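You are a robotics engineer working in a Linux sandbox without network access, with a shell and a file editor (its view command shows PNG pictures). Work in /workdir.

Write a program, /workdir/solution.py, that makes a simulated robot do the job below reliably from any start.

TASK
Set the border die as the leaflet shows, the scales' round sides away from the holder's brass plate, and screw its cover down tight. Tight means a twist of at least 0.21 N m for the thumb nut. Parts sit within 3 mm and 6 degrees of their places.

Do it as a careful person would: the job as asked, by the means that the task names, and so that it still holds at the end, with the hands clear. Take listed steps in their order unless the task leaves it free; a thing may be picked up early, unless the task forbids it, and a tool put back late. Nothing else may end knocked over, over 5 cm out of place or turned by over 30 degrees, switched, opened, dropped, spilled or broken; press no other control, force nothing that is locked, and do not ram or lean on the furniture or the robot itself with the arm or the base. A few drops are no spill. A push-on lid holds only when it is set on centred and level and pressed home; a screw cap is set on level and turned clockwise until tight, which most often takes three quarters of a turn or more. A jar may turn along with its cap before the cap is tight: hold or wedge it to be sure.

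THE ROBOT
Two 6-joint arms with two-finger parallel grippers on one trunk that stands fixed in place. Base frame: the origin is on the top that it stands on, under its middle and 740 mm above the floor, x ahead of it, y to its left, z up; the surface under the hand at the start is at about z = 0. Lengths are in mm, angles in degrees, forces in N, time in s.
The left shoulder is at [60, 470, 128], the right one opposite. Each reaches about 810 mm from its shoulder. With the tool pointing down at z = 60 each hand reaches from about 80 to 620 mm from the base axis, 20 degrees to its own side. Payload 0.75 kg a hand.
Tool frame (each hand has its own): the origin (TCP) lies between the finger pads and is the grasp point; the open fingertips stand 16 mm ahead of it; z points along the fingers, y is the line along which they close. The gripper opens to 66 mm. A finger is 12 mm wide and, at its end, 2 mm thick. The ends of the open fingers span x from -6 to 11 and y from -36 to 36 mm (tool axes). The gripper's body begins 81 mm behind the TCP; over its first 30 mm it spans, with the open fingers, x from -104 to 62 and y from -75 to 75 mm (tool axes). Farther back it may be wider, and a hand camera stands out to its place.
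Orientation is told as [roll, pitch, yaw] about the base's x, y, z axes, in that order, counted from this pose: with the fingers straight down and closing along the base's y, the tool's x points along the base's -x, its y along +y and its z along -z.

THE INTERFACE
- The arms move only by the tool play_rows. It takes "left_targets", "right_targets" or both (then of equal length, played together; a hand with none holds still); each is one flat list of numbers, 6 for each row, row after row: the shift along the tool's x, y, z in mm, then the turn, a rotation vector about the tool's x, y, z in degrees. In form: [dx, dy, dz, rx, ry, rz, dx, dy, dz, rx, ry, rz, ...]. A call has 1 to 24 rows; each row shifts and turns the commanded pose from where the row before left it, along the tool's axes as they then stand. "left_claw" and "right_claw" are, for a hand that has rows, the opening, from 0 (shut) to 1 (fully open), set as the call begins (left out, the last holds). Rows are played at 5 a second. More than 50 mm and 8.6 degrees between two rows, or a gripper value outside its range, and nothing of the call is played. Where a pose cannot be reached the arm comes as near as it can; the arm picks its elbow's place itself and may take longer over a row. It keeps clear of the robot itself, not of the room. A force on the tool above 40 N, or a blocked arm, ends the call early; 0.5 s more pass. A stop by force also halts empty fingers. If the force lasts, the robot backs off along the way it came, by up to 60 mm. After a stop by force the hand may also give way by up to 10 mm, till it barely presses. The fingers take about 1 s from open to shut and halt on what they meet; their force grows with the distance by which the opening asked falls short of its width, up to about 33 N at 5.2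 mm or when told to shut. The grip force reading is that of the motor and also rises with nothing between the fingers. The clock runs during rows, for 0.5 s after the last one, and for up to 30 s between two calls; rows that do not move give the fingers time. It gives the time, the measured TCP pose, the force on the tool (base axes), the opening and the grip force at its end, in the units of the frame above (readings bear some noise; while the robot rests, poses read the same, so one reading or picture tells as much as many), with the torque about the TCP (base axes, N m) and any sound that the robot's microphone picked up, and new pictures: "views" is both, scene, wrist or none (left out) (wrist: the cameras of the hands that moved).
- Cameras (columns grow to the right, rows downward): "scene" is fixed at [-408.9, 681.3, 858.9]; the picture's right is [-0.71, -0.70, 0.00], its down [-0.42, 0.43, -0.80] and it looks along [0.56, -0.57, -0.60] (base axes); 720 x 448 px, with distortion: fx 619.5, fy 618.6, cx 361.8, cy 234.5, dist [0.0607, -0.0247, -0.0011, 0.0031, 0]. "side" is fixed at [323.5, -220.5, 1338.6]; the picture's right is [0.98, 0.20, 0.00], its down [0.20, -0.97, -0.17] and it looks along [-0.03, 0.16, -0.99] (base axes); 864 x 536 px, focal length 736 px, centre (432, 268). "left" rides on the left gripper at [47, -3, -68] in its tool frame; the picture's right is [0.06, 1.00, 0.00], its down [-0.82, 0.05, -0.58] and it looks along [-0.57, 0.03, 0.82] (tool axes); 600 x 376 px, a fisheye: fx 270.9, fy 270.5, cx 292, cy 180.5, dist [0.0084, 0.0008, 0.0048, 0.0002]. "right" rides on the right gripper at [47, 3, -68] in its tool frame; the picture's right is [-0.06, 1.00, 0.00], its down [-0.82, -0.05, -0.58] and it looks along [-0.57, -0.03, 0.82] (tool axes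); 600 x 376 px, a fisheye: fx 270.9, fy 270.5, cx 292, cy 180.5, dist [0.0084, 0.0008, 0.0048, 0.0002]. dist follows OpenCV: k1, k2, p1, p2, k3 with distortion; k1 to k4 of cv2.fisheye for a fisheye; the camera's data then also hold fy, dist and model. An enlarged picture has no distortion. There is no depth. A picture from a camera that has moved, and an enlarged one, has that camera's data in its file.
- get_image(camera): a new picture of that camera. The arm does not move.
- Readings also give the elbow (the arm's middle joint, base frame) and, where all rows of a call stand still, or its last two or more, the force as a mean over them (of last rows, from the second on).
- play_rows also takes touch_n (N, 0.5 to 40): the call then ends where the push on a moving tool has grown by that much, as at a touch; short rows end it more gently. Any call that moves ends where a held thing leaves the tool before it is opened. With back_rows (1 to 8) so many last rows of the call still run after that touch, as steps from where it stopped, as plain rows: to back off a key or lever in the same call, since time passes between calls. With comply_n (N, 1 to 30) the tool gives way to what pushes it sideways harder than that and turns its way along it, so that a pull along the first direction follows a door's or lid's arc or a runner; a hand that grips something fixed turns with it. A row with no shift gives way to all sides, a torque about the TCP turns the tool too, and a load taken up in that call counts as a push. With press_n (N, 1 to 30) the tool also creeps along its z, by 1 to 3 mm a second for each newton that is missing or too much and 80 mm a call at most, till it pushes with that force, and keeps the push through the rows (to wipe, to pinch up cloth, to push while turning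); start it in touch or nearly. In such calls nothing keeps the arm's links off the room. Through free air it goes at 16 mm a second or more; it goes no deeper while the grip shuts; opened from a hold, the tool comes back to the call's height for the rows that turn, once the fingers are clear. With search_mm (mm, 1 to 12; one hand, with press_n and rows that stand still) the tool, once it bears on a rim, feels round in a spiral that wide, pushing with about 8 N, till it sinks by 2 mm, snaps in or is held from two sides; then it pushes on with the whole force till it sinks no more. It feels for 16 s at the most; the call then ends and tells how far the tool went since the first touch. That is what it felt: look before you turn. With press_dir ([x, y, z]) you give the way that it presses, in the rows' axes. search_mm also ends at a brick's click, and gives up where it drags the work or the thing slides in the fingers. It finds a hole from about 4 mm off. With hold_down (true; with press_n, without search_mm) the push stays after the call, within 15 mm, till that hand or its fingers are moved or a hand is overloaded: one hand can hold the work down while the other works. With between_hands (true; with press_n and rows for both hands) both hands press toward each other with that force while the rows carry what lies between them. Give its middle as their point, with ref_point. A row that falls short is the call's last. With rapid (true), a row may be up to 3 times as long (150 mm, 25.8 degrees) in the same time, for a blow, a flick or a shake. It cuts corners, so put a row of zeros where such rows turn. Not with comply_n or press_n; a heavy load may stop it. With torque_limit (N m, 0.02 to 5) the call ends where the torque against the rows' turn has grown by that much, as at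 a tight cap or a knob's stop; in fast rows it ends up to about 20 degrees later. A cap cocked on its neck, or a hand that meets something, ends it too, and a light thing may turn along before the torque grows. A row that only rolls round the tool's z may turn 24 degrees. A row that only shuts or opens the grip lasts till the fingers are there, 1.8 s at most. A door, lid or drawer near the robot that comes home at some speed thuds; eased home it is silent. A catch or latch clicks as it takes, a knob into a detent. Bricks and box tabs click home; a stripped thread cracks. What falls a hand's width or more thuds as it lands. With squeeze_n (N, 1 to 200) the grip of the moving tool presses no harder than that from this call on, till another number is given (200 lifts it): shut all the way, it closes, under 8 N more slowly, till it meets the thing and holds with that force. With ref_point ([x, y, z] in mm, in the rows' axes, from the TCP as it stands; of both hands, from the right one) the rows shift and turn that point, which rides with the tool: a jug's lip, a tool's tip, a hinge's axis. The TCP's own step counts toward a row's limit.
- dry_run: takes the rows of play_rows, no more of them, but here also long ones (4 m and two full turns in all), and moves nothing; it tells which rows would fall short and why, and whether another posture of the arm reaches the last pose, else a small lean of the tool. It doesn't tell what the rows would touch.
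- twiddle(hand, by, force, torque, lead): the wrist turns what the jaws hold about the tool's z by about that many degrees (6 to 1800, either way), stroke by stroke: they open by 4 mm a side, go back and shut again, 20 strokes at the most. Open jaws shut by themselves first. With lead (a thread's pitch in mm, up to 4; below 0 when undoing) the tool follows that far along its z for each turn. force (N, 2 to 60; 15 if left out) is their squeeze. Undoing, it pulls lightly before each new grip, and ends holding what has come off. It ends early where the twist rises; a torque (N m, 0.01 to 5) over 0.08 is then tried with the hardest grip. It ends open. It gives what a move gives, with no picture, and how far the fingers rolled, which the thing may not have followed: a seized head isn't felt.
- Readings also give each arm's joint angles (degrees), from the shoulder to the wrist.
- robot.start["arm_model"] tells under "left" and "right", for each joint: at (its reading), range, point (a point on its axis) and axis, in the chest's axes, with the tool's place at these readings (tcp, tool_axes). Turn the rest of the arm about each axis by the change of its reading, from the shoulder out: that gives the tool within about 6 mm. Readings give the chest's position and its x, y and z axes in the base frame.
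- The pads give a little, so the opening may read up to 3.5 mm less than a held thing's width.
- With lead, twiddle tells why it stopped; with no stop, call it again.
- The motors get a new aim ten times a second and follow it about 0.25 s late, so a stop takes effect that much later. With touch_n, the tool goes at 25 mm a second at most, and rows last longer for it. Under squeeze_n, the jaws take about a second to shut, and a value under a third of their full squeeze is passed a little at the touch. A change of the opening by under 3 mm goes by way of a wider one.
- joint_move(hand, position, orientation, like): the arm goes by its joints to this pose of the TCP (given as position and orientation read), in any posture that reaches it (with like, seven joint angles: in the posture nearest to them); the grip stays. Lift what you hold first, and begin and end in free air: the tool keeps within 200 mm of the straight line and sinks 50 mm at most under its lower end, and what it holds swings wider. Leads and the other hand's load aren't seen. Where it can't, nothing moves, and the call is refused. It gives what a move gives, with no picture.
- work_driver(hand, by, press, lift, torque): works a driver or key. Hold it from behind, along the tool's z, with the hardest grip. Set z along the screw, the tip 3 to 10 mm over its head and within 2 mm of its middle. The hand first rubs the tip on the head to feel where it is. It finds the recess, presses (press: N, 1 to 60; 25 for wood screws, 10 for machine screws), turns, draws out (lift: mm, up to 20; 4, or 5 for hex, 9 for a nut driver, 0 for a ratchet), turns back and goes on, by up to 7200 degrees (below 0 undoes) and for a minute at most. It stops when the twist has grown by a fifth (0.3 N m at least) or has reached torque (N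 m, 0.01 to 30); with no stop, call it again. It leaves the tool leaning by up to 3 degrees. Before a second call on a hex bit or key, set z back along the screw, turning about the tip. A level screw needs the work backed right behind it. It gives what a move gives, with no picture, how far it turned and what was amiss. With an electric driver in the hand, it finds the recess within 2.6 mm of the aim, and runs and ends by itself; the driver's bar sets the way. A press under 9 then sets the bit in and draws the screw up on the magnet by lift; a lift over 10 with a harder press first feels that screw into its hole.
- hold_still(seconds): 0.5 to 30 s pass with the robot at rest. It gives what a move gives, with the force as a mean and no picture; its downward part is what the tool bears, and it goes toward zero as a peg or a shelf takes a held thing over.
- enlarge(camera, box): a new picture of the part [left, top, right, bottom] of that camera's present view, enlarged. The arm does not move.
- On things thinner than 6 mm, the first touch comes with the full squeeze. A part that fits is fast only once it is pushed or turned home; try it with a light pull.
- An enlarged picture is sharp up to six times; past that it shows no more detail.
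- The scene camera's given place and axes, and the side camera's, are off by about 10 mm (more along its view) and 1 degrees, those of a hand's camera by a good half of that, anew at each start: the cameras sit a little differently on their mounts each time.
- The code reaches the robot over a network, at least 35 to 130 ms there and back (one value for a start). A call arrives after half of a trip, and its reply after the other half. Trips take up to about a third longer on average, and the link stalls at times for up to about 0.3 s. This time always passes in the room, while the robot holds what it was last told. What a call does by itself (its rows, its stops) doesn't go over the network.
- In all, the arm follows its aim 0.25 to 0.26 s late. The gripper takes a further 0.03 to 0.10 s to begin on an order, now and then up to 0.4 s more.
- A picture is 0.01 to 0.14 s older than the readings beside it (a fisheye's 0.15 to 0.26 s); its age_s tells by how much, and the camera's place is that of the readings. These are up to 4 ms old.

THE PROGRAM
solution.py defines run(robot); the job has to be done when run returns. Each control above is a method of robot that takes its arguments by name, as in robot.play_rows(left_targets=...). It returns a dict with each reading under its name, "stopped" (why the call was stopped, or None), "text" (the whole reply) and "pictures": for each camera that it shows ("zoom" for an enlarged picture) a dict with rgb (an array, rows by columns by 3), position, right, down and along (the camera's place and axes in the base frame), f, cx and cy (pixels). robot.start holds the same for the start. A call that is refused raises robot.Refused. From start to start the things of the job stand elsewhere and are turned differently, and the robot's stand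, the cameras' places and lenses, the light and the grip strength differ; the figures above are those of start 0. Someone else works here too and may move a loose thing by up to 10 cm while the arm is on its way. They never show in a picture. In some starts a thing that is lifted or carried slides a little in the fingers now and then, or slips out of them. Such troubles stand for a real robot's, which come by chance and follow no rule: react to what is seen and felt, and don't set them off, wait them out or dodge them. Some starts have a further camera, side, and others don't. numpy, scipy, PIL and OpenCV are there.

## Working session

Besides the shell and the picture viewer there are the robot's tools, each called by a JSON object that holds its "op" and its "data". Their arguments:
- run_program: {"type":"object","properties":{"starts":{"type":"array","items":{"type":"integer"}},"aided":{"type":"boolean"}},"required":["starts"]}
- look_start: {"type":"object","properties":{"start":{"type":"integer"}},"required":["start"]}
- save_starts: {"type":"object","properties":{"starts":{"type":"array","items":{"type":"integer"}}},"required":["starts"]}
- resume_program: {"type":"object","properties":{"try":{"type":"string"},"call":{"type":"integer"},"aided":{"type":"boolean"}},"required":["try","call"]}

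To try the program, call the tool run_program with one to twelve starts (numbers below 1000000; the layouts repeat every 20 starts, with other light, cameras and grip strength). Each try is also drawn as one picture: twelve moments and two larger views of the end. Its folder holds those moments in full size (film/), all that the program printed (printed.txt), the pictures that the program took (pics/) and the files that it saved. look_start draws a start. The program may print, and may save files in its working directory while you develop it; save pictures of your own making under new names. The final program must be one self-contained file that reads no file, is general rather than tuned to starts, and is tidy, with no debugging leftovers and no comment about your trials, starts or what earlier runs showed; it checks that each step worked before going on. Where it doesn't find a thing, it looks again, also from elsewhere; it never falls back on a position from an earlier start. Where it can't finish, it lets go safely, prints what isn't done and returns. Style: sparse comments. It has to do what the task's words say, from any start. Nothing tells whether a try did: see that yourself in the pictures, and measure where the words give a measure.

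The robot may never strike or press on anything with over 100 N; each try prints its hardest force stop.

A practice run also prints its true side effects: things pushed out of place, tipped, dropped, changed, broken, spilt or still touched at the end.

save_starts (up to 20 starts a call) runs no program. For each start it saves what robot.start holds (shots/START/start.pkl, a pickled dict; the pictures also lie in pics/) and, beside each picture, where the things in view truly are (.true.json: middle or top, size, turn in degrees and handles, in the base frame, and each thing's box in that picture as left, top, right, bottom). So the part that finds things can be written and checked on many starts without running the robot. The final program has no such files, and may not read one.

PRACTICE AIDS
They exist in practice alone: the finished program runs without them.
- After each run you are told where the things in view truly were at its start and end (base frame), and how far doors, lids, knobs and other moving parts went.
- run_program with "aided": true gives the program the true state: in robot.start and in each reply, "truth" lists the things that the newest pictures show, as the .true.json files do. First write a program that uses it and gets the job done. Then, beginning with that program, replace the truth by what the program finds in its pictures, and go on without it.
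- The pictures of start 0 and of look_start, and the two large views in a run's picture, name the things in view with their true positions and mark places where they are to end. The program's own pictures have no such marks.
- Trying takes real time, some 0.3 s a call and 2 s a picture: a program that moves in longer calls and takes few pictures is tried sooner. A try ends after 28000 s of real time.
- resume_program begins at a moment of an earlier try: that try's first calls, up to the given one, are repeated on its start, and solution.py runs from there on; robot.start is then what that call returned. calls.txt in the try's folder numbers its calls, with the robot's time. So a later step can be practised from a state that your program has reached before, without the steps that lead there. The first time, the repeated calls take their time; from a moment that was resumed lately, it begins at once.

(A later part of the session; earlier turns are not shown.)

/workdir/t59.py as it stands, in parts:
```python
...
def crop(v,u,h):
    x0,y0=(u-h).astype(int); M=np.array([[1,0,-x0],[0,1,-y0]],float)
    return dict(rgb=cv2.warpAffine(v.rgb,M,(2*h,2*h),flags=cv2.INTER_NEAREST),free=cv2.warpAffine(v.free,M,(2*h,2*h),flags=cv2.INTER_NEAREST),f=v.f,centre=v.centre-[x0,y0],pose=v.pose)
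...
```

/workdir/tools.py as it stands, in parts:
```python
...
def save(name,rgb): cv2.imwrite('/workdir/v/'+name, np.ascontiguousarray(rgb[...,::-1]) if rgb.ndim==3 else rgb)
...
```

{"op": "run_program", "data": {"starts": [124,129,134,95,96,97,98,99,133,141,142,143]}}

```text
start 124: the program ran to its end; ended at 1056 s after 498 calls; force stops 0; side effects: none; picture: runs/033_start124/film.png
truly, at the start (base frame, mm): red scale die middle [211.0, -77.0, 35.0], turned 126.0 degrees; blue ring die middle [351.0, 136.0, 35.0], turned -7.0 degrees; green star die middle [436.0, -185.0, 35.0], turned 121.0 degrees; yellow diamond die middle [214.0, 217.0, 35.0], turned 103.0 degrees; blue ring die middle [328.0, -188.0, 35.0], turned 164.0 degrees; red scale die middle [241.0, 171.0, 35.0], turned 68.0 degrees; slotted cover middle [402.0, 30.0, 25.0], turned -90.0 degrees; thumb nut middle [355.0, 210.0, 25.0], turned -145.0 degrees; thumb nut middle [454.0, -258.0, 13.0], turned 102.0 degrees; die holder middle [294.0, 30.0, 42.0], turned -90.0 degrees; cream work board middle [320.0, 30.0, 10.0], turned -90.0 degrees; border die leaflet middle [575.0, 73.0, 133.0], turned -93.0 degrees; tumbler middle [306.0, -332.0, 29.0], turned -90.0 degrees; tumbler middle [225.0, -332.0, 29.0], turned -90.0 degrees; tumbler middle [306.0, -413.0, 29.0], turned -90.0 degrees; tumbler middle [225.0, -413.0, 29.0], turned -90.0 degrees
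truly, at the end (base frame, mm): red scale die middle [295.0, -34.0, 45.0], turned -90.0 degrees; blue ring die middle [295.0, 70.0, 45.0], turned -1.0 degrees; green star die middle [295.0, 43.0, 45.0], turned 180.0 degrees; yellow diamond die middle [295.0, 18.0, 45.0], turned 180.0 degrees; blue ring die middle [295.0, -8.0, 45.0], turned 180.0 degrees; red scale die middle [295.0, 95.0, 45.0], turned -90.0 degrees; slotted cover middle [296.0, 29.0, 48.0], turned -90.0 degrees; thumb nut middle [295.0, 128.0, 66.0], turned -70.0 degrees; thumb nut middle [294.0, -68.0, 66.0], turned -33.0 degrees; tumbler middle [306.0, -413.0, 29.0], turned -90.0 degrees; tumbler middle [225.0, -413.0, 29.0], turned -90.0 degrees; tumbler middle [306.0, -494.0, 29.0], turned -90.0 degrees; tumbler middle [306.0, -332.0, 29.0], turned -90.0 degrees; tumbler middle [225.0, -494.0, 29.0], turned -90.0 degrees; tumbler middle [225.0, -332.0, 29.0], turned -90.0 degrees; shipping label middle [343.0, -620.0, 75.0], turned -90.0 degrees
The border die is set and both nuts are tight.

start 129: the program ran to its end; ended at 1009 s after 489 calls; force stops 0; side effects: none; picture: runs/033_start129/film.png
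truly, at the start (base frame, mm): red scale die middle [320.0, -232.0, 35.0], turned 154.0 degrees; blue ring die middle [176.0, 209.0, 23.0], turned 117.0 degrees; green star die middle [172.0, -93.0, 23.0], turned -132.0 degrees; yellow diamond die middle [428.0, 236.0, 35.0], turned 179.0 degrees; blue ring die middle [464.0, -266.0, 23.0], turned 51.0 degrees; red scale die middle [245.0, 29.0, 35.0], turned 103.0 degrees; slotted cover middle [402.0, 30.0, 25.0], turned -90.0 degrees; thumb nut middle [364.0, 211.0, 25.0], turned -171.0 degrees; thumb nut middle [301.0, -152.0, 25.0], turned -125.0 degrees; die holder middle [294.0, 30.0, 42.0], turned -90.0 degrees; cream work board middle [320.0, 30.0, 10.0], turned -90.0 degrees; tumbler middle [306.0, -332.0, 29.0], turned -90.0 degrees; tumbler middle [225.0, -332.0, 29.0], turned -90.0 degrees; border die leaflet middle [588.0, -8.0, 133.0], turned -91.0 degrees; tumbler middle [306.0, -413.0, 29.0], turned -90.0 degrees; tumbler middle [225.0, -413.0, 29.0], turned -90.0 degrees
truly, at the end (base frame, mm): red scale die middle [295.0, -35.0, 45.0], turned -90.0 degrees; blue ring die middle [296.0, 69.0, 45.0], turned 180.0 degrees; green star die middle [296.0, 43.0, 45.0], turned 180.0 degrees; yellow diamond die middle [295.0, 17.0, 45.0], turned -91.0 degrees; blue ring die middle [295.0, -9.0, 45.0], turned 0.0 degrees; red scale die middle [296.0, 95.0, 45.0], turned -90.0 degrees; slotted cover middle [296.0, 29.0, 48.0], turned -90.0 degrees; thumb nut middle [296.0, 128.0, 66.0], turned -95.0 degrees; thumb nut middle [295.0, -68.0, 66.0], turned 101.0 degrees; tumbler middle [306.0, -413.0, 29.0], turned -90.0 degrees; tumbler middle [225.0, -413.0, 29.0], turned -90.0 degrees; tumbler middle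 [306.0, -494.0, 29.0], turned -90.0 degrees; tumbler middle [306.0, -332.0, 29.0], turned -90.0 degrees; tumbler middle [225.0, -494.0, 29.0], turned -90.0 degrees; tumbler middle [225.0, -332.0, 29.0], turned -90.0 degrees; shipping label middle [343.0, -620.0, 75.0], turned -90.0 degrees
The border die is set and both nuts are tight.

start 134: the program ran to its end; ended at 1233 s after 574 calls; force stops 0; side effects: none; picture: runs/033_start134/film.png
truly, at the start (base frame, mm): red scale die middle [355.0, 81.0, 35.0], turned 58.0 degrees; blue ring die middle [217.0, 191.0, 35.0], turned -64.0 degrees; green star die middle [461.0, -223.0, 23.0], turned 10.0 degrees; yellow diamond die middle [269.0, 242.0, 35.0], turned 99.0 degrees; blue ring die middle [351.0, 155.0, 35.0], turned 0.0 degrees; red scale die middle [486.0, 267.0, 10.0], turned 6.0 degrees; slotted cover middle [402.0, 30.0, 25.0], turned -90.0 degrees; thumb nut middle [302.0, 178.0, 25.0], turned 23.0 degrees; thumb nut middle [226.0, -179.0, 25.0], turned -166.0 degrees; die holder middle [294.0, 30.0, 42.0], turned -90.0 degrees; cream work board middle [320.0, 30.0, 10.0], turned -90.0 degrees; border die leaflet middle [565.0, 30.0, 133.0], turned -90.0 degrees; tumbler middle [306.0, -332.0, 29.0], turned -90.0 degrees; tumbler middle [225.0, -332.0, 29.0], turned -90.0 degrees; tumbler middle [306.0, -413.0, 29.0], turned -90.0 degrees; tumbler middle [225.0, -413.0, 29.0], turned -90.0 degrees
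truly, at the end (base frame, mm): red scale die middle [295.0, 96.0, 45.0], turned -90.0 degrees; blue ring die middle [294.0, -9.0, 45.0], turned 0.0 degrees; green star die middle [294.0, 44.0, 45.0], turned 90.0 degrees; yellow diamond die middle [294.0, 17.0, 45.0], turned 180.0 degrees; blue ring die middle [295.0, 69.0, 45.0], turned 89.0 degrees; red scale die middle [294.0, -34.0, 45.0], turned -90.0 degrees; slotted cover middle [295.0, 30.0, 49.0], turned -90.0 degrees; thumb nut middle [295.0, 129.0, 66.0], turned 145.0 degrees; thumb nut middle [293.0, -67.0, 66.0], turned -4.0 degrees; tumbler middle [306.0, -413.0, 29.0], turned -90.0 degrees; tumbler middle [225.0, -413.0, 29.0], turned -90.0 degrees; tumbler middle [306.0, -494.0, 29.0], turned -90.0 degrees; tumbler middle [306.0, -332.0, 29.0], turned -90.0 degrees; tumbler middle [225.0, -494.0, 29.0], turned -90.0 degrees; tumbler middle [225.0, -332.0, 29.0], turned -90.0 degrees; shipping label middle [343.0, -620.0, 75.0], turned -90.0 degrees
The border die is set and both nuts are tight.

start 95: the program ran to its end; ended at 1024 s after 488 calls; force stops 0; side effects: none; picture: runs/033_start95/film.png
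truly, at the start (base frame, mm): red scale die middle [330.0, -112.0, 35.0], turned -10.0 degrees; blue ring die middle [236.0, -127.0, 35.0], turned -168.0 degrees; green star die middle [153.0, -129.0, 23.0], turned -20.0 degrees; yellow diamond die middle [273.0, 260.0, 35.0], turned 18.0 degrees; blue ring die middle [172.0, -52.0, 23.0], turned 103.0 degrees; red scale die middle [235.0, 108.0, 35.0], turned 118.0 degrees; slotted cover middle [402.0, 30.0, 25.0], turned -90.0 degrees; thumb nut middle [166.0, 222.0, 13.0], turned -111.0 degrees; thumb nut middle [392.0, -127.0, 25.0], turned 52.0 degrees; die holder middle [294.0, 30.0, 42.0], turned -90.0 degrees; cream work board middle [320.0, 30.0, 10.0], turned -90.0 degrees; tumbler middle [306.0, -332.0, 29.0], turned -90.0 degrees; tumbler middle [225.0, -332.0, 29.0], turned -90.0 degrees; tumbler middle [306.0, -413.0, 29.0], turned -90.0 degrees; tumbler middle [225.0, -413.0, 29.0], turned -90.0 degrees; tumbler middle [306.0, -494.0, 29.0], turned -90.0 degrees
truly, at the end (base frame, mm): red scale die middle [295.0, -33.0, 45.0], turned -90.0 degrees; blue ring die middle [295.0, -7.0, 45.0], turned -90.0 degrees; green star die middle [295.0, 45.0, 45.0], turned 0.0 degrees; yellow diamond die middle [295.0, 19.0, 45.0], turned 90.0 degrees; blue ring die middle [295.0, 71.0, 45.0], turned -180.0 degrees; red scale die middle [295.0, 97.0, 45.0], turned -90.0 degrees; slotted cover middle [295.0, 32.0, 48.0], turned -90.0 degrees; thumb nut middle [295.0, 130.0, 66.0], turned -23.0 degrees; thumb nut middle [295.0, -66.0, 66.0], turned -83.0 degrees; tumbler middle [306.0, -413.0, 29.0], turned -90.0 degrees; tumbler middle [306.0, -494.0, 29.0], turned -90.0 degrees; tumbler middle [225.0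, -413.0, 29.0], turned -90.0 degrees; tumbler middle [306.0, -332.0, 29.0], turned -90.0 degrees; tumbler middle [225.0, -494.0, 29.0], turned -90.0 degrees; tumbler middle [225.0, -332.0, 29.0], turned -90.0 degrees; shipping label middle [343.0, -620.0, 75.0], turned -90.0 degrees
The border die is set and both nuts are tight.

start 96: the program ran to its end; ended at 1004 s after 485 calls; force stops 0; side effects: none; picture: runs/033_start96/film.png
truly, at the start (base frame, mm): red scale die middle [413.0, -306.0, 23.0], turned 178.0 degrees; blue ring die middle [257.0, -112.0, 35.0], turned 166.0 degrees; green star die middle [168.0, -3.0, 23.0], turned 42.0 degrees; yellow diamond die middle [202.0, 202.0, 35.0], turned 171.0 degrees; blue ring die middle [240.0, 153.0, 35.0], turned 133.0 degrees; red scale die middle [410.0, 228.0, 35.0], turned -164.0 degrees; slotted cover middle [402.0, 30.0, 25.0], turned -90.0 degrees; thumb nut middle [339.0, 174.0, 25.0], turned 3.0 degrees; thumb nut middle [228.0, -186.0, 25.0], turned -23.0 degrees; die holder middle [294.0, 30.0, 42.0], turned -90.0 degrees; cream work board middle [320.0, 30.0, 10.0], turned -90.0 degrees; tumbler middle [306.0, -332.0, 29.0], turned -90.0 degrees; tumbler middle [225.0, -332.0, 29.0], turned -90.0 degrees; border die leaflet middle [569.0, -73.0, 133.0], turned -90.0 degrees; tumbler middle [306.0, -413.0, 29.0], turned -90.0 degrees; tumbler middle [225.0, -413.0, 29.0], turned -90.0 degrees
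truly, at the end (base frame, mm): red scale die middle [294.0, -34.0, 45.0], turned -90.0 degrees; blue ring die middle [294.0, -8.0, 45.0], turned 179.0 degrees; green star die middle [295.0, 44.0, 45.0], turned 90.0 degrees; yellow diamond die middle [295.0, 18.0, 45.0], turned 180.0 degrees; blue ring die middle [295.0, 70.0, 45.0], turned 180.0 degrees; red scale die middle [295.0, 96.0, 45.0], turned -90.0 degrees; slotted cover middle [295.0, 31.0, 48.0], turned -90.0 degrees; thumb nut middle [295.0, 129.0, 66.0], turned 34.0 degrees; thumb nut middle [294.0, -67.0, 66.0], turned -154.0 degrees; tumbler middle [306.0, -413.0, 29.0], turned -90.0 degrees; tumbler middle [225.0, -413.0, 29.0], turned -90.0 degrees; tumbler middle [306.0, -494.0, 29.0], turned -90.0 degrees; tumbler middle [306.0, -332.0, 29.0], turned -90.0 degrees; tumbler middle [225.0, -494.0, 29.0], turned -90.0 degrees; tumbler middle [225.0, -332.0, 29.0], turned -90.0 degrees; shipping label middle [343.0, -620.0, 75.0], turned -90.0 degrees
The border die is set and both nuts are tight.

start 97: the program ran to its end; ended at 1034 s after 495 calls; force stops 0; side effects: none; picture: runs/033_start97/film.png
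truly, at the start (base frame, mm): red scale die middle [181.0, -136.0, 23.0], turned -87.0 degrees; blue ring die middle [241.0, 43.0, 35.0], turned -38.0 degrees; green star die middle [445.0, -341.0, 23.0], turned 123.0 degrees; yellow diamond die middle [230.0, 2.0, 35.0], turned 174.0 degrees; blue ring die middle [189.0, -51.0, 23.0], turned 0.0 degrees; red scale die middle [350.0, -94.0, 35.0], turned 97.0 degrees; slotted cover middle [402.0, -20.0, 25.0], turned -90.0 degrees; thumb nut middle [337.0, 196.0, 25.0], turned -39.0 degrees; thumb nut middle [424.0, -206.0, 25.0], turned -26.0 degrees; unfinished tray middle [375.0, 475.0, 21.0], turned -150.0 degrees; tumbler middle [306.0, -382.0, 29.0], turned -90.0 degrees; tumbler middle [225.0, -382.0, 29.0], turned -90.0 degrees; tumbler middle [306.0, -463.0, 29.0], turned -90.0 degrees; tumbler middle [225.0, -463.0, 29.0], turned -90.0 degrees; tumbler middle [306.0, -544.0, 29.0], turned -90.0 degrees; tumbler middle [225.0, -544.0, 29.0], turned -90.0 degrees
truly, at the end (base frame, mm): red scale die middle [295.0, -85.0, 45.0], turned -90.0 degrees; blue ring die middle [295.0, 18.0, 45.0], turned 0.0 degrees; green star die middle [295.0, -7.0, 45.0], turned 91.0 degrees; yellow diamond die middle [294.0, -34.0, 45.0], turned -90.0 degrees; blue ring die middle [295.0, -59.0, 45.0], turned 90.0 degrees; red scale die middle [295.0, 45.0, 45.0], turned -89.0 degrees; slotted cover middle [295.0, -20.0, 48.0], turned -90.0 degrees; thumb nut middle [295.0, 78.0, 66.0], turned -22.0 degrees; thumb nut middle [294.0, -118.0, 66.0], turned 169.0 degrees; tumbler middle [306.0, -382.0, 29.0], turned -90.0 degrees; tumbler middle [306.0, -463.0, 29.0], turned -90.0 degrees; tumbler middle [225.0, -382.0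, 29.0], turned -90.0 degrees; tumbler middle [225.0, -463.0, 29.0], turned -90.0 degrees; tumbler middle [306.0, -544.0, 29.0], turned -90.0 degrees; unfinished tray middle [375.0, 475.0, 21.0], turned -150.0 degrees; tumbler middle [225.0, -544.0, 29.0], turned -90.0 degrees
The border die is set and both nuts are tight.

start 98: the program ran to its end; ended at 1006 s after 483 calls; force stops 0; side effects: none; picture: runs/033_start98/film.png
truly, at the start (base frame, mm): red scale die middle [153.0, 78.0, 23.0], turned -30.0 degrees; blue ring die middle [185.0, 189.0, 23.0], turned -134.0 degrees; green star die middle [240.0, 5.0, 35.0], turned -123.0 degrees; yellow diamond die middle [241.0, 54.0, 35.0], turned 138.0 degrees; blue ring die middle [360.0, -54.0, 35.0], turned -88.0 degrees; red scale die middle [421.0, 178.0, 35.0], turned -48.0 degrees; slotted cover middle [402.0, 30.0, 25.0], turned -90.0 degrees; thumb nut middle [182.0, 271.0, 13.0], turned 103.0 degrees; thumb nut middle [214.0, -91.0, 25.0], turned 147.0 degrees; die holder middle [294.0, 30.0, 42.0], turned -90.0 degrees; cream work board middle [320.0, 30.0, 10.0], turned -90.0 degrees; tumbler middle [306.0, -332.0, 29.0], turned -90.0 degrees; tumbler middle [225.0, -332.0, 29.0], turned -90.0 degrees; border die leaflet middle [576.0, 47.0, 133.0], turned -86.0 degrees; tumbler middle [306.0, -413.0, 29.0], turned -90.0 degrees; tumbler middle [225.0, -413.0, 29.0], turned -90.0 degrees
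truly, at the end (base frame, mm): red scale die middle [296.0, 95.0, 45.0], turned -90.0 degrees; blue ring die middle [296.0, -9.0, 45.0], turned -90.0 degrees; green star die middle [296.0, 44.0, 45.0], turned -90.0 degrees; yellow diamond die middle [295.0, 18.0, 45.0], turned 180.0 degrees; blue ring die middle [296.0, 69.0, 45.0], turned -90.0 degrees; red scale die middle [296.0, -35.0, 45.0], turned -90.0 degrees; slotted cover middle [296.0, 30.0, 49.0], turned -90.0 degrees; thumb nut middle [296.0, 129.0, 66.0], turned -73.0 degrees; thumb nut middle [295.0, -67.0, 66.0], turned -29.0 degrees; tumbler middle [306.0, -413.0, 29.0], turned -90.0 degrees; tumbler middle [306.0, -494.0, 29.0], turned -90.0 degrees; tumbler middle [225.0, -413.0, 29.0], turned -90.0 degrees; tumbler middle [306.0, -332.0, 29.0], turned -90.0 degrees; tumbler middle [225.0, -494.0, 29.0], turned -90.0 degrees; tumbler middle [225.0, -332.0, 29.0], turned -90.0 degrees; shipping label middle [343.0, -620.0, 75.0], turned -90.0 degrees
The border die is set and both nuts are tight.

start 99: the program ran to its end; ended at 1011 s after 480 calls; force stops 0; side effects: none; picture: runs/033_start99/film.png
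truly, at the start (base frame, mm): red scale die middle [225.0, -220.0, 35.0], turned 42.0 degrees; blue ring die middle [174.0, 139.0, 23.0], turned 57.0 degrees; green star die middle [223.0, -35.0, 35.0], turned -112.0 degrees; yellow diamond die middle [297.0, 191.0, 35.0], turned 55.0 degrees; blue ring die middle [449.0, -261.0, 23.0], turned -161.0 degrees; red scale die middle [229.0, 273.0, 35.0], turned 24.0 degrees; slotted cover middle [402.0, 30.0, 25.0], turned -90.0 degrees; thumb nut middle [379.0, 181.0, 25.0], turned 65.0 degrees; thumb nut middle [316.0, -201.0, 25.0], turned 62.0 degrees; die holder middle [294.0, 30.0, 42.0], turned -90.0 degrees; cream work board middle [320.0, 30.0, 10.0], turned -90.0 degrees; border die leaflet middle [584.0, 74.0, 133.0], turned -93.0 degrees; tumbler middle [306.0, -332.0, 29.0], turned -90.0 degrees; tumbler middle [225.0, -332.0, 29.0], turned -90.0 degrees; tumbler middle [306.0, -413.0, 29.0], turned -90.0 degrees; tumbler middle [225.0, -413.0, 29.0], turned -90.0 degrees
truly, at the end (base frame, mm): red scale die middle [295.0, -33.0, 45.0], turned -90.0 degrees; blue ring die middle [295.0, 70.0, 45.0], turned 90.0 degrees; green star die middle [295.0, 44.0, 45.0], turned -90.0 degrees; yellow diamond die middle [295.0, 18.0, 45.0], turned 90.0 degrees; blue ring die middle [295.0, -7.0, 45.0], turned -90.0 degrees; red scale die middle [295.0, 97.0, 45.0], turned -90.0 degrees; slotted cover middle [296.0, 30.0, 48.0], turned -90.0 degrees; thumb nut middle [295.0, 129.0, 66.0], turned 95.0 degrees; thumb nut middle [295.0, -67.0, 66.0], turned -126.0 degrees; tumbler middle [306.0, -413.0, 29.0], turned -90.0 degrees; tumbler middle [306.0, -494.0, 29.0], turned -90.0 degrees; tumbler middle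 [225.0, -413.0, 29.0], turned -90.0 degrees; tumbler middle [306.0, -332.0, 29.0], turned -90.0 degrees; tumbler middle [225.0, -494.0, 29.0], turned -90.0 degrees; tumbler middle [225.0, -332.0, 29.0], turned -90.0 degrees; shipping label middle [343.0, -620.0, 75.0], turned -90.0 degrees
The border die is set and both nuts are tight.

start 133: the program ran to its end; ended at 1201 s after 547 calls; force stops 0; side effects: none; picture: runs/033_start133/film.png
truly, at the start (base frame, mm): red scale die middle [424.0, -237.0, 35.0], turned 39.0 degrees; blue ring die middle [436.0, 255.0, 35.0], turned -109.0 degrees; green star die middle [176.0, -142.0, 23.0], turned -7.0 degrees; yellow diamond die middle [206.0, 244.0, 35.0], turned -115.0 degrees; blue ring die middle [353.0, -31.0, 35.0], turned 103.0 degrees; red scale die middle [187.0, 33.0, 23.0], turned 4.0 degrees; slotted cover middle [402.0, 30.0, 25.0], turned -90.0 degrees; thumb nut middle [338.0, 214.0, 25.0], turned -11.0 degrees; thumb nut middle [233.0, -60.0, 25.0], turned 23.0 degrees; die holder middle [294.0, 30.0, 42.0], turned -90.0 degrees; cream work board middle [320.0, 30.0, 10.0], turned -90.0 degrees; tumbler middle [306.0, -332.0, 29.0], turned -90.0 degrees; tumbler middle [306.0, -413.0, 29.0], turned -90.0 degrees; border die leaflet middle [584.0, 22.0, 133.0], turned -87.0 degrees; tumbler middle [225.0, -332.0, 29.0], turned -90.0 degrees; tumbler middle [225.0, -413.0, 29.0], turned -90.0 degrees
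truly, at the end (base frame, mm): red scale die middle [295.0, -35.0, 45.0], turned -90.0 degrees; blue ring die middle [295.0, -9.0, 45.0], turned -90.0 degrees; green star die middle [295.0, 43.0, 45.0], turned 0.0 degrees; yellow diamond die middle [295.0, 17.0, 45.0], turned -90.0 degrees; blue ring die middle [295.0, 69.0, 45.0], turned 180.0 degrees; red scale die middle [295.0, 95.0, 45.0], turned -91.0 degrees; slotted cover middle [296.0, 30.0, 48.0], turned 90.0 degrees; thumb nut middle [295.0, 128.0, 66.0], turned -54.0 degrees; thumb nut middle [294.0, -68.0, 66.0], turned 34.0 degrees; tumbler middle [306.0, -413.0, 29.0], turned -90.0 degrees; tumbler middle [225.0, -413.0, 29.0], turned -90.0 degrees; tumbler middle [306.0, -494.0, 29.0], turned -90.0 degrees; tumbler middle [306.0, -332.0, 29.0], turned -90.0 degrees; tumbler middle [225.0, -494.0, 29.0], turned -90.0 degrees; tumbler middle [225.0, -332.0, 29.0], turned -90.0 degrees; shipping label middle [343.0, -620.0, 75.0], turned -90.0 degrees
The border die is set and both nuts are tight.

start 141: the program ran to its end; ended at 1486 s after 662 calls; force stops 0; side effects: none; picture: runs/033_start141/film.png
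truly, at the start (base frame, mm): red scale die middle [409.0, -186.0, 35.0], turned -35.0 degrees; blue ring die middle [235.0, 105.0, 35.0], turned -129.0 degrees; green star die middle [462.0, -138.0, 17.0], turned -4.0 degrees; yellow diamond die middle [356.0, -45.0, 35.0], turned -68.0 degrees; blue ring die middle [167.0, -68.0, 10.0], turned -91.0 degrees; red scale die middle [317.0, 274.0, 35.0], turned 48.0 degrees; slotted cover middle [402.0, 30.0, 25.0], turned -90.0 degrees; thumb nut middle [416.0, 234.0, 25.0], turned -164.0 degrees; thumb nut middle [230.0, -88.0, 25.0], turned 70.0 degrees; die holder middle [294.0, 30.0, 42.0], turned -90.0 degrees; cream work board middle [320.0, 30.0, 10.0], turned -90.0 degrees; tumbler middle [306.0, -332.0, 29.0], turned -90.0 degrees; tumbler middle [225.0, -332.0, 29.0], turned -90.0 degrees; tumbler middle [306.0, -413.0, 29.0], turned -90.0 degrees; tumbler middle [225.0, -413.0, 29.0], turned -90.0 degrees; border die leaflet middle [589.0, -4.0, 133.0], turned -95.0 degrees
truly, at the end (base frame, mm): red scale die middle [294.0, -34.0, 45.0], turned -90.0 degrees; blue ring die middle [295.0, 70.0, 45.0], turned 0.0 degrees; green star die middle [295.0, 44.0, 45.0], turned -90.0 degrees; yellow diamond die middle [295.0, 18.0, 45.0], turned 0.0 degrees; blue ring die middle [295.0, -8.0, 45.0], turned 0.0 degrees; red scale die middle [295.0, 95.0, 45.0], turned -90.0 degrees; slotted cover middle [295.0, 30.0, 48.0], turned 90.0 degrees; thumb nut middle [295.0, 129.0, 66.0], turned 77.0 degrees; thumb nut middle [294.0, -67.0, 66.0], turned 176.0 degrees; tumbler middle [306.0, -413.0, 29.0], turned -90.0 degrees; tumbler middle [225.0, -413.0, 29.0], turned -90.0 degrees; tumbler middle [306.0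, -494.0, 29.0], turned -90.0 degrees; tumbler middle [306.0, -332.0, 29.0], turned -90.0 degrees; tumbler middle [225.0, -494.0, 29.0], turned -90.0 degrees; tumbler middle [225.0, -332.0, 29.0], turned -90.0 degrees; shipping label middle [343.0, -620.0, 75.0], turned -90.0 degrees
The border die is set and both nuts are tight.

start 142: the program ran to its end; ended at 1408 s after 614 calls; force stops 0; side effects: none; picture: runs/033_start142/film.png
truly, at the start (base frame, mm): red scale die middle [183.0, 46.0, 23.0], turned -75.0 degrees; blue ring die middle [156.0, -149.0, 10.0], turned -108.0 degrees; green star die middle [314.0, -374.0, 23.0], turned -146.0 degrees; yellow diamond die middle [214.0, 126.0, 35.0], turned 70.0 degrees; blue ring die middle [295.0, -290.0, 35.0], turned -44.0 degrees; red scale die middle [439.0, 107.0, 35.0], turned 71.0 degrees; slotted cover middle [402.0, -70.0, 25.0], turned -90.0 degrees; thumb nut middle [323.0, 104.0, 25.0], turned 125.0 degrees; thumb nut middle [186.0, -296.0, 14.0], turned 7.0 degrees; tumbler middle [306.0, -432.0, 29.0], turned -90.0 degrees; unfinished tray middle [375.0, 425.0, 21.0], turned -150.0 degrees; tumbler middle [306.0, -513.0, 29.0], turned -90.0 degrees; tumbler middle [225.0, -432.0, 29.0], turned -90.0 degrees; tumbler middle [225.0, -513.0, 29.0], turned -90.0 degrees; tumbler middle [306.0, -594.0, 29.0], turned -90.0 degrees; tumbler middle [225.0, -594.0, 29.0], turned -90.0 degrees
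truly, at the end (base frame, mm): red scale die middle [295.0, -4.0, 45.0], turned -90.0 degrees; blue ring die middle [295.0, -30.0, 45.0], turned 0.0 degrees; green star die middle [295.0, -56.0, 45.0], turned -180.0 degrees; yellow diamond die middle [295.0, -83.0, 45.0], turned 90.0 degrees; blue ring die middle [295.0, -109.0, 45.0], turned 0.0 degrees; red scale die middle [295.0, -134.0, 45.0], turned -90.0 degrees; slotted cover middle [296.0, -69.0, 49.0], turned -90.0 degrees; thumb nut middle [295.0, 29.0, 66.0], turned -50.0 degrees; thumb nut middle [294.0, -167.0, 66.0], turned -69.0 degrees; tumbler middle [306.0, -432.0, 29.0], turned -90.0 degrees; tumbler middle [225.0, -432.0, 29.0], turned -90.0 degrees; tumbler middle [306.0, -513.0, 29.0], turned -90.0 degrees; tumbler middle [225.0, -513.0, 29.0], turned -90.0 degrees; unfinished tray middle [375.0, 425.0, 21.0], turned -150.0 degrees; tumbler middle [306.0, -594.0, 29.0], turned -90.0 degrees; tumbler middle [225.0, -594.0, 29.0], turned -90.0 degrees
The border die is set and both nuts are tight.

start 143: the program ran to its end; ended at 1237 s after 617 calls; force stops 0; side effects: none; picture: runs/033_start143/film.png
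truly, at the start (base frame, mm): red scale die middle [240.0, 91.0, 35.0], turned 53.0 degrees; blue ring die middle [314.0, 256.0, 35.0], turned 58.0 degrees; green star die middle [172.0, -134.0, 23.0], turned 166.0 degrees; yellow diamond die middle [240.0, -6.0, 35.0], turned 19.0 degrees; blue ring die middle [149.0, -57.0, 10.0], turned 12.0 degrees; red scale die middle [412.0, 194.0, 35.0], turned -12.0 degrees; slotted cover middle [402.0, 30.0, 25.0], turned -90.0 degrees; thumb nut middle [182.0, 228.0, 13.0], turned -168.0 degrees; thumb nut middle [247.0, -238.0, 25.0], turned 123.0 degrees; tumbler middle [306.0, -332.0, 29.0], turned -90.0 degrees; die holder middle [294.0, 30.0, 42.0], turned -90.0 degrees; cream work board middle [320.0, 30.0, 10.0], turned -90.0 degrees; tumbler middle [306.0, -413.0, 29.0], turned -90.0 degrees; tumbler middle [225.0, -332.0, 29.0], turned -90.0 degrees; tumbler middle [225.0, -413.0, 29.0], turned -90.0 degrees; tumbler middle [306.0, -494.0, 29.0], turned -90.0 degrees
truly, at the end (base frame, mm): red scale die middle [297.0, 95.0, 45.0], turned -90.0 degrees; blue ring die middle [297.0, 70.0, 45.0], turned 89.0 degrees; green star die middle [297.0, 44.0, 45.0], turned 180.0 degrees; yellow diamond die middle [296.0, 18.0, 45.0], turned 90.0 degrees; blue ring die middle [296.0, -8.0, 45.0], turned -90.0 degrees; red scale die middle [296.0, -35.0, 45.0], turned -90.0 degrees; slotted cover middle [297.0, 30.0, 49.0], turned -90.0 degrees; thumb nut middle [297.0, 129.0, 66.0], turned 4.0 degrees; thumb nut middle [295.0, -67.0, 66.0], turned -106.0 degrees; tumbler middle [306.0, -413.0, 29.0], turned -90.0 degrees; tumbler middle [225.0, -413.0, 29.0], turned -90.0 degrees; tumbler middle [306.0, -494.0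, 29.0], turned -90.0 degrees; tumbler middle [306.0, -332.0, 29.0], turned -90.0 degrees; tumbler middle [225.0, -494.0, 29.0], turned -90.0 degrees; tumbler middle [225.0, -332.0, 29.0], turned -90.0 degrees; shipping label middle [343.0, -620.0, 75.0], turned -90.0 degrees
The border die is set and both nuts are tight.
```

```bash
cd /workdir; cmp solution.py dev/final_033.py && cmp solution.py runs/033_start141/solution.py && echo same; grep -n "joint_move\|synced" solution.py; for d in runs/033_start*; do echo "$d: $(grep joint_move $d/calls.txt | awk '{printf "%s(%ss) ",$1,$2}') | $(cat $d/printed.txt | tr '\n' ' ')"; done; sed -n '/    def play(self/,/^$/p' solution.py; grep -n "#" solution.py | wc -l; grep -n -i "start [0-9]\|trial\|debug\|open(" solution.py
```

```text
same
582:        self.aim, self.synced = self.read, False
661:                self.aim, self.synced = self.read - self.sag, False
721:        T, like, self.synced = self.fk(self.aim), np.insert(self.aim, 2, 0) / DEG, True
724:            self.note(self.robot.joint_move(hand=self.name, position=T[:3, 3].tolist(), orientation=angles.tolist(),
1375:        if not arm.synced:
1824:        if not self.arm.synced:
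runs/033_start124: 1(0.8s) 3(6.4s) 8(16.2s) 10(20.2s) 225(483.8s)  | The border die is set and both nuts are tight. 
runs/033_start129: 1(1.3s) 3(7.1s) 8(16.5s) 10(20.6s) 122(252.2s)  | The border die is set and both nuts are tight. 
runs/033_start133: 1(0.8s) 3(6.1s) 8(15.7s) 10(19.6s) 244(521.3s)  | The border die is set and both nuts are tight. 
runs/033_start134: 1(0.8s) 3(6.0s) 8(15.6s) 10(20.1s) 124(267.0s)  | The border die is set and both nuts are tight. 
runs/033_start141: 1(0.8s) 3(6.1s) 8(15.6s) 10(20.0s) 91(196.4s) 125(277.9s) 382(905.4s)  | The border die is set and both nuts are tight. 
runs/033_start142: 1(0.8s) 3(4.3s) 8(13.8s) 10(17.1s) 70(166.0s) 368(849.6s) 402(955.8s)  | The border die is set and both nuts are tight. 
runs/033_start143: 1(0.8s) 3(6.2s) 8(15.6s) 10(19.5s) 240(525.6s)  | The border die is set and both nuts are tight. 
runs/033_start95: 1(0.8s) 3(6.3s) 8(15.7s) 10(19.6s)  | The border die is set and both nuts are tight. 
runs/033_start96: 1(0.8s) 3(6.4s) 8(16.1s) 10(20.5s) 195(415.8s)  | The border die is set and both nuts are tight. 
runs/033_start97: 1(1.3s) 3(5.1s) 8(14.7s) 10(18.3s) 101(216.7s) 217(456.9s)  | The border die is set and both nuts are tight. 
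runs/033_start98: 1(0.8s) 3(5.5s) 8(14.9s) 10(19.8s) 96(204.7s) 228(470.4s)  | The border die is set and both nuts are tight. 
runs/033_start99: 1(0.8s) 3(6.5s) 8(16.1s) 10(20.3s)  | The border die is set and both nuts are tight. 
    def play(self, aims, claw=None, **options):
        """Plays the rows that take the commanded joints through `aims`; returns whether a set limit ended them."""
        for first in range(0, len(aims), 24):
            poses = [self.fk(q) for q in [self.aim, *aims[first:first + 24]]]
            rows = [untwist(inv(a) @ b) / [1, 1, 1, DEG, DEG, DEG] for a, b in zip(poses, poses[1:])]
            call = {self.name + "_targets": np.round(rows, 5).ravel().tolist(), **options}
            if claw is not None:
                call[self.name + "_claw"] = float(np.clip(claw / 66, 0, 1))
            self.note(self.robot.play_rows(**call))
            self.aim = aims[first:first + 24][-1]
            if self.reply["stopped"] or "out of reach" in self.reply["text"]:
                self.aim, self.synced = self.read - self.sag, False
                if "left the tool" in self.reply["text"]:
                    raise Trouble("a part slipped out of the fingers")
                if not (options and self.reply["stopped"]):
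                    raise Trouble("the arm was held up on its way")
                return True
        return False

34
```

View /workdir/runs/033_start141/film.png

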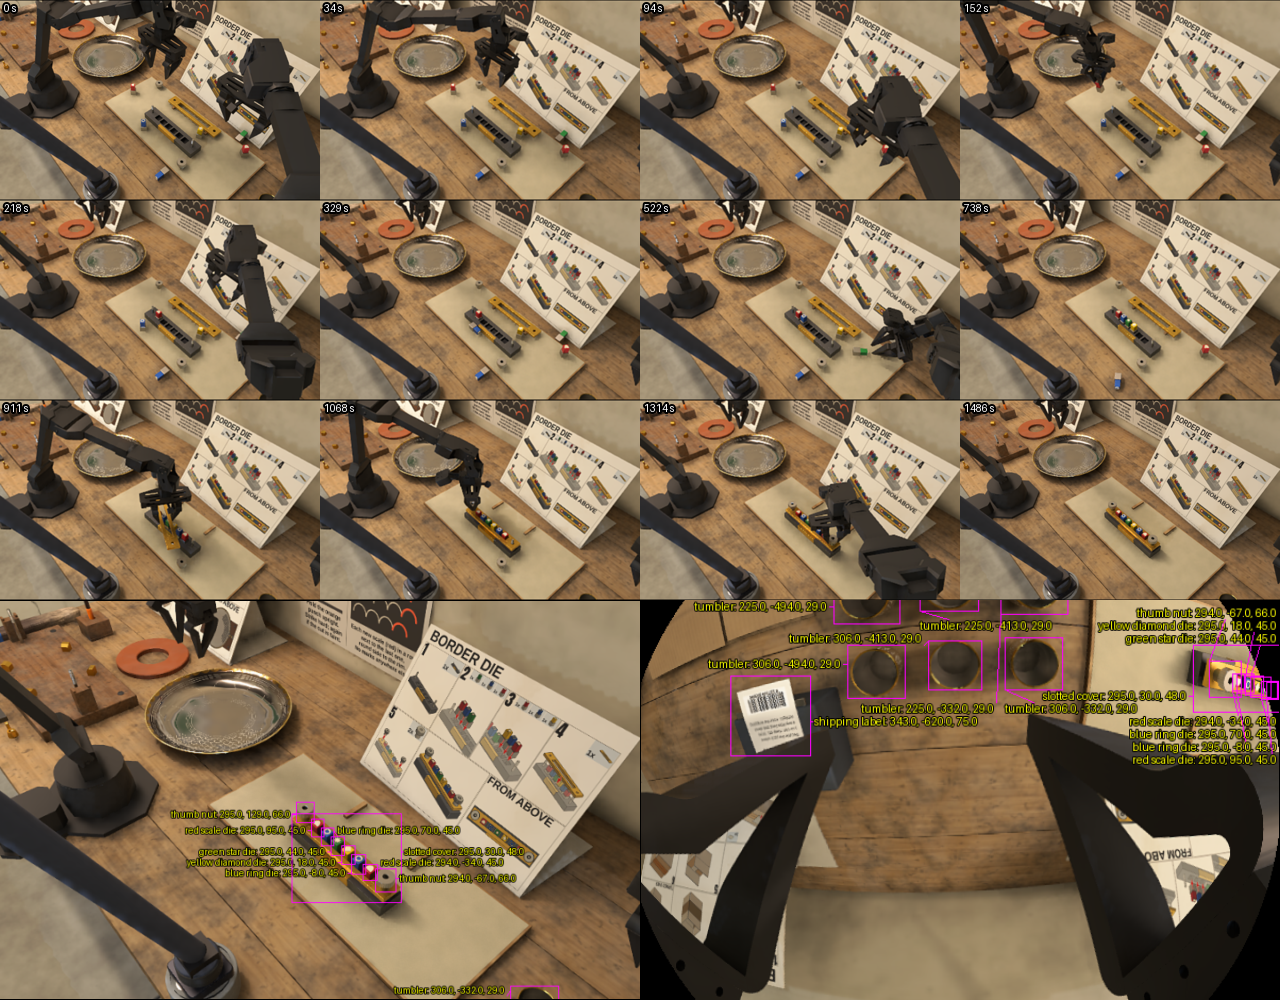

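```bash
cd /workdir; python3 - <<'EOF'
import glob
for d in sorted(glob.glob('runs/033_start*')):
    c=[l.split() for l in open(d+'/calls.txt') if l.strip() and l.split()[0].isdigit()]
    for i,l in enumerate(c):
        if l[-1]=='joint_move' and i>12:
            print(d[9:],l[0],l[1],''.join({'play_rows':'p','enlarge':'E','joint_move':'J'}.get(x[-1],'?') for x in c[i-8:i+30]))
EOF
grep -n "def feel_to" -A14 solution.py; python3 - <<'EOF'
from PIL import Image
import glob
ev=[(124,225),(129,122),(133,244),(134,124),(141,91),(141,125),(141,382),(142,70),(142,368),(142,402),(143,240),(96,195),(97,101),(97,217),(98,96),(98,228)]
import os
print(os.listdir('/workdir/runs/033_start124/pics')[:6])
EOF
```

```text
start124 225 483.8 ppppEppEJpEppppppppppEpEpppEppEpEEpppp
start129 122 252.2 ppppEppEJpppEEppppppppEpEppEppEpEEpppp
start133 244 521.3 ppppEppEJppEpppppppppppEpEpppEppppEpEp
start134 124 267.0 pEppEpppJpEpEpEpEppEpEpEpEppEppEppEpEE
start141 91 196.4 pppEppppJpEpEpEpEppEpEpEpEpppEpppppEpp
start141 125 277.9 pEppEpppJpEpEpEpEppEpEpEpEppEppEppEppE
start141 382 905.4 pEppEppEJppEppppppppEppEpppppEppEppEEp
start142 70 166.0 EpppEppEJpEEpppppppEpEppEpEppEpEpppppE
start142 368 849.6 EppEppppJppEpEpEpEppEpEpEpEppEppEppEpp
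start142 402 955.8 pEppEpppJpEpEpEpEppEpEpEpEppEppEppEppE
start143 240 525.6 pEppEppEJpEpppppppEpEppppEppEpEEpppppp
start96 195 415.8 pEppEppEJpEpppppppEpEppEppEpEEpppppppE
start97 101 216.7 pppEEppEJpEEpppppppEEpppppppEpEpppEppE
start97 217 456.9 ppppEppEJpEppppppppppppEppEppppppEpppp
start98 96 204.7 ppppEppEJppEEpppppppEEpppppppppEpEpEpp
start98 228 470.4 pEppEppEJpEpppppppEpEpppEppEpEEppppppp
700:    def feel_to(self, goal, mm):
701-        """Glides to a pose with care. The joints' friction can set off a stop too, but then the hand gets on."""
702-        for touch in (8, 11, 14, 14):
703-            before = self.pose[:3, 3]
704-            if not self.glide([goal], mm, 0.5, touch_n=touch) or norm(self.pose[:3, 3] - goal[:3, 3]) < 6:
705-                return
706-            if touch == 14 and norm(self.pose[:3, 3] - before) < 3:
707-                break
708-        raise Trouble("the fingers met something on the way to a part")
709-
710-    def settle(self, goal, across, along=2.0, point=(0, 0, 0), rounds=6):
711-        """Corrects the pose in free air until a point of the tool is near enough to its place."""
712-        for _ in range(rounds):
713-            error = apply(self.pose, point) - apply(goal, point)
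714-            askew = norm(untwist(inv(goal) @ self.pose)[3:])
['090_zoom.json', '075_zoom.png', '021_zoom.png', '291_zoom.json', '190_zoom.png', '101_zoom.json']
```

```bash
cd /workdir; python3 - <<'EOF'
import glob,re
for d in sorted(glob.glob('runs/033_start*')):
    c=[l.split() for l in open(d+'/calls.txt') if l.strip() and l.split()[0].isdigit()]
    s=''.join({'play_rows':'p','enlarge':'E','joint_move':'J'}.get(x[-1],'?') for x in c)
    print(d[9:],[(c[m.start()][0],c[m.start()][1],m.group().count('E')) for m in re.finditer(r'(?:p{1,2}E){7,}',s)])
EOF
ls runs/033_start141/film runs/033_start142/film runs/033_start134/film
```

```text
start124 [('32', '67.9', 15)]
start129 [('32', '67.0', 14)]
start133 [('32', '67.6', 15), ('268', '575.0', 9)]
start134 [('32', '67.5', 14), ('125', '271.6', 12)]
start141 [('32', '67.0', 15), ('92', '200.0', 8), ('126', '281.3', 12)]
start142 [('32', '64.6', 13), ('195', '449.9', 7), ('369', '855.1', 12), ('403', '960.4', 12)]
start143 [('32', '66.3', 17)]
start95 [('32', '66.8', 18)]
start96 [('32', '68.1', 17)]
start97 [('32', '66.0', 14)]
start98 [('32', '66.5', 15)]
start99 [('32', '67.9', 17)]
runs/033_start134/film:
00_0s.png
01_34s.png
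02_80s.png
03_136s.png
04_198s.png
05_281s.png
06_401s.png
07_555s.png
08_772s.png
09_907s.png
10_1064s.png
11_1233s.png

runs/033_start141/film:
00_0s.png
01_34s.png
02_94s.png
03_152s.png
04_218s.png
05_329s.png
06_522s.png
07_738s.png
08_911s.png
09_1068s.png
10_1314s.png
11_1486s.png

runs/033_start142/film:
00_0s.png
01_39s.png
02_85s.png
03_156s.png
04_229s.png
05_329s.png
06_511s.png
07_700s.png
08_919s.png
09_1077s.png
10_1265s.png
11_1408s.png
```

```bash
cd /workdir; python3 - <<'EOF'
from PIL import Image, ImageDraw
import glob,os
rows=[]
fr=[('141','04_218s'),('141','05_329s'),('141','08_911s'),('134','05_281s'),('142','08_919s'),('142','09_1077s')]
W=Image.new('RGB',(1500,800))
for k,(s,f) in enumerate(fr):
    im=Image.open(f'runs/033_start{s}/film/{f}.png').convert('RGB'); w,h=im.size
    im=im.crop((int(w*.3),int(h*.25),int(w*.9),h)).resize((500,400),Image.LANCZOS); ImageDraw.Draw(im).text((4,4),s+' '+f,fill='cyan'); W.paste(im,(k%3*500,k//3*400))
W.save('dev/m033.png')
ev=[('133',268),('134',125),('141',92),('141',126),('142',369),('142',403)]
W=Image.new('RGB',(1500,6*170))
for r,(s,n) in enumerate(ev):
    c=[l.split() for l in open(f'runs/033_start{s}/calls.txt') if l.strip() and l.split()[0].isdigit()]
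    k=sum(1 for x in c if x[-1]=='enlarge' and int(x[0])<n)
    ps=sorted(glob.glob(f'runs/033_start{s}/pics/*_zoom.png'))
    for j,p in enumerate(ps[k-3:k+3]):
        im=Image.open(p).convert('RGB'); im.thumbnail((250,170)); ImageDraw.Draw(im).text((4,4),s+' '+os.path.basename(p)[:3],fill='cyan'); W.paste(im,(j*250,r*170))
W.save('dev/m033b.png')
EOF
```

```text
(no output)
```

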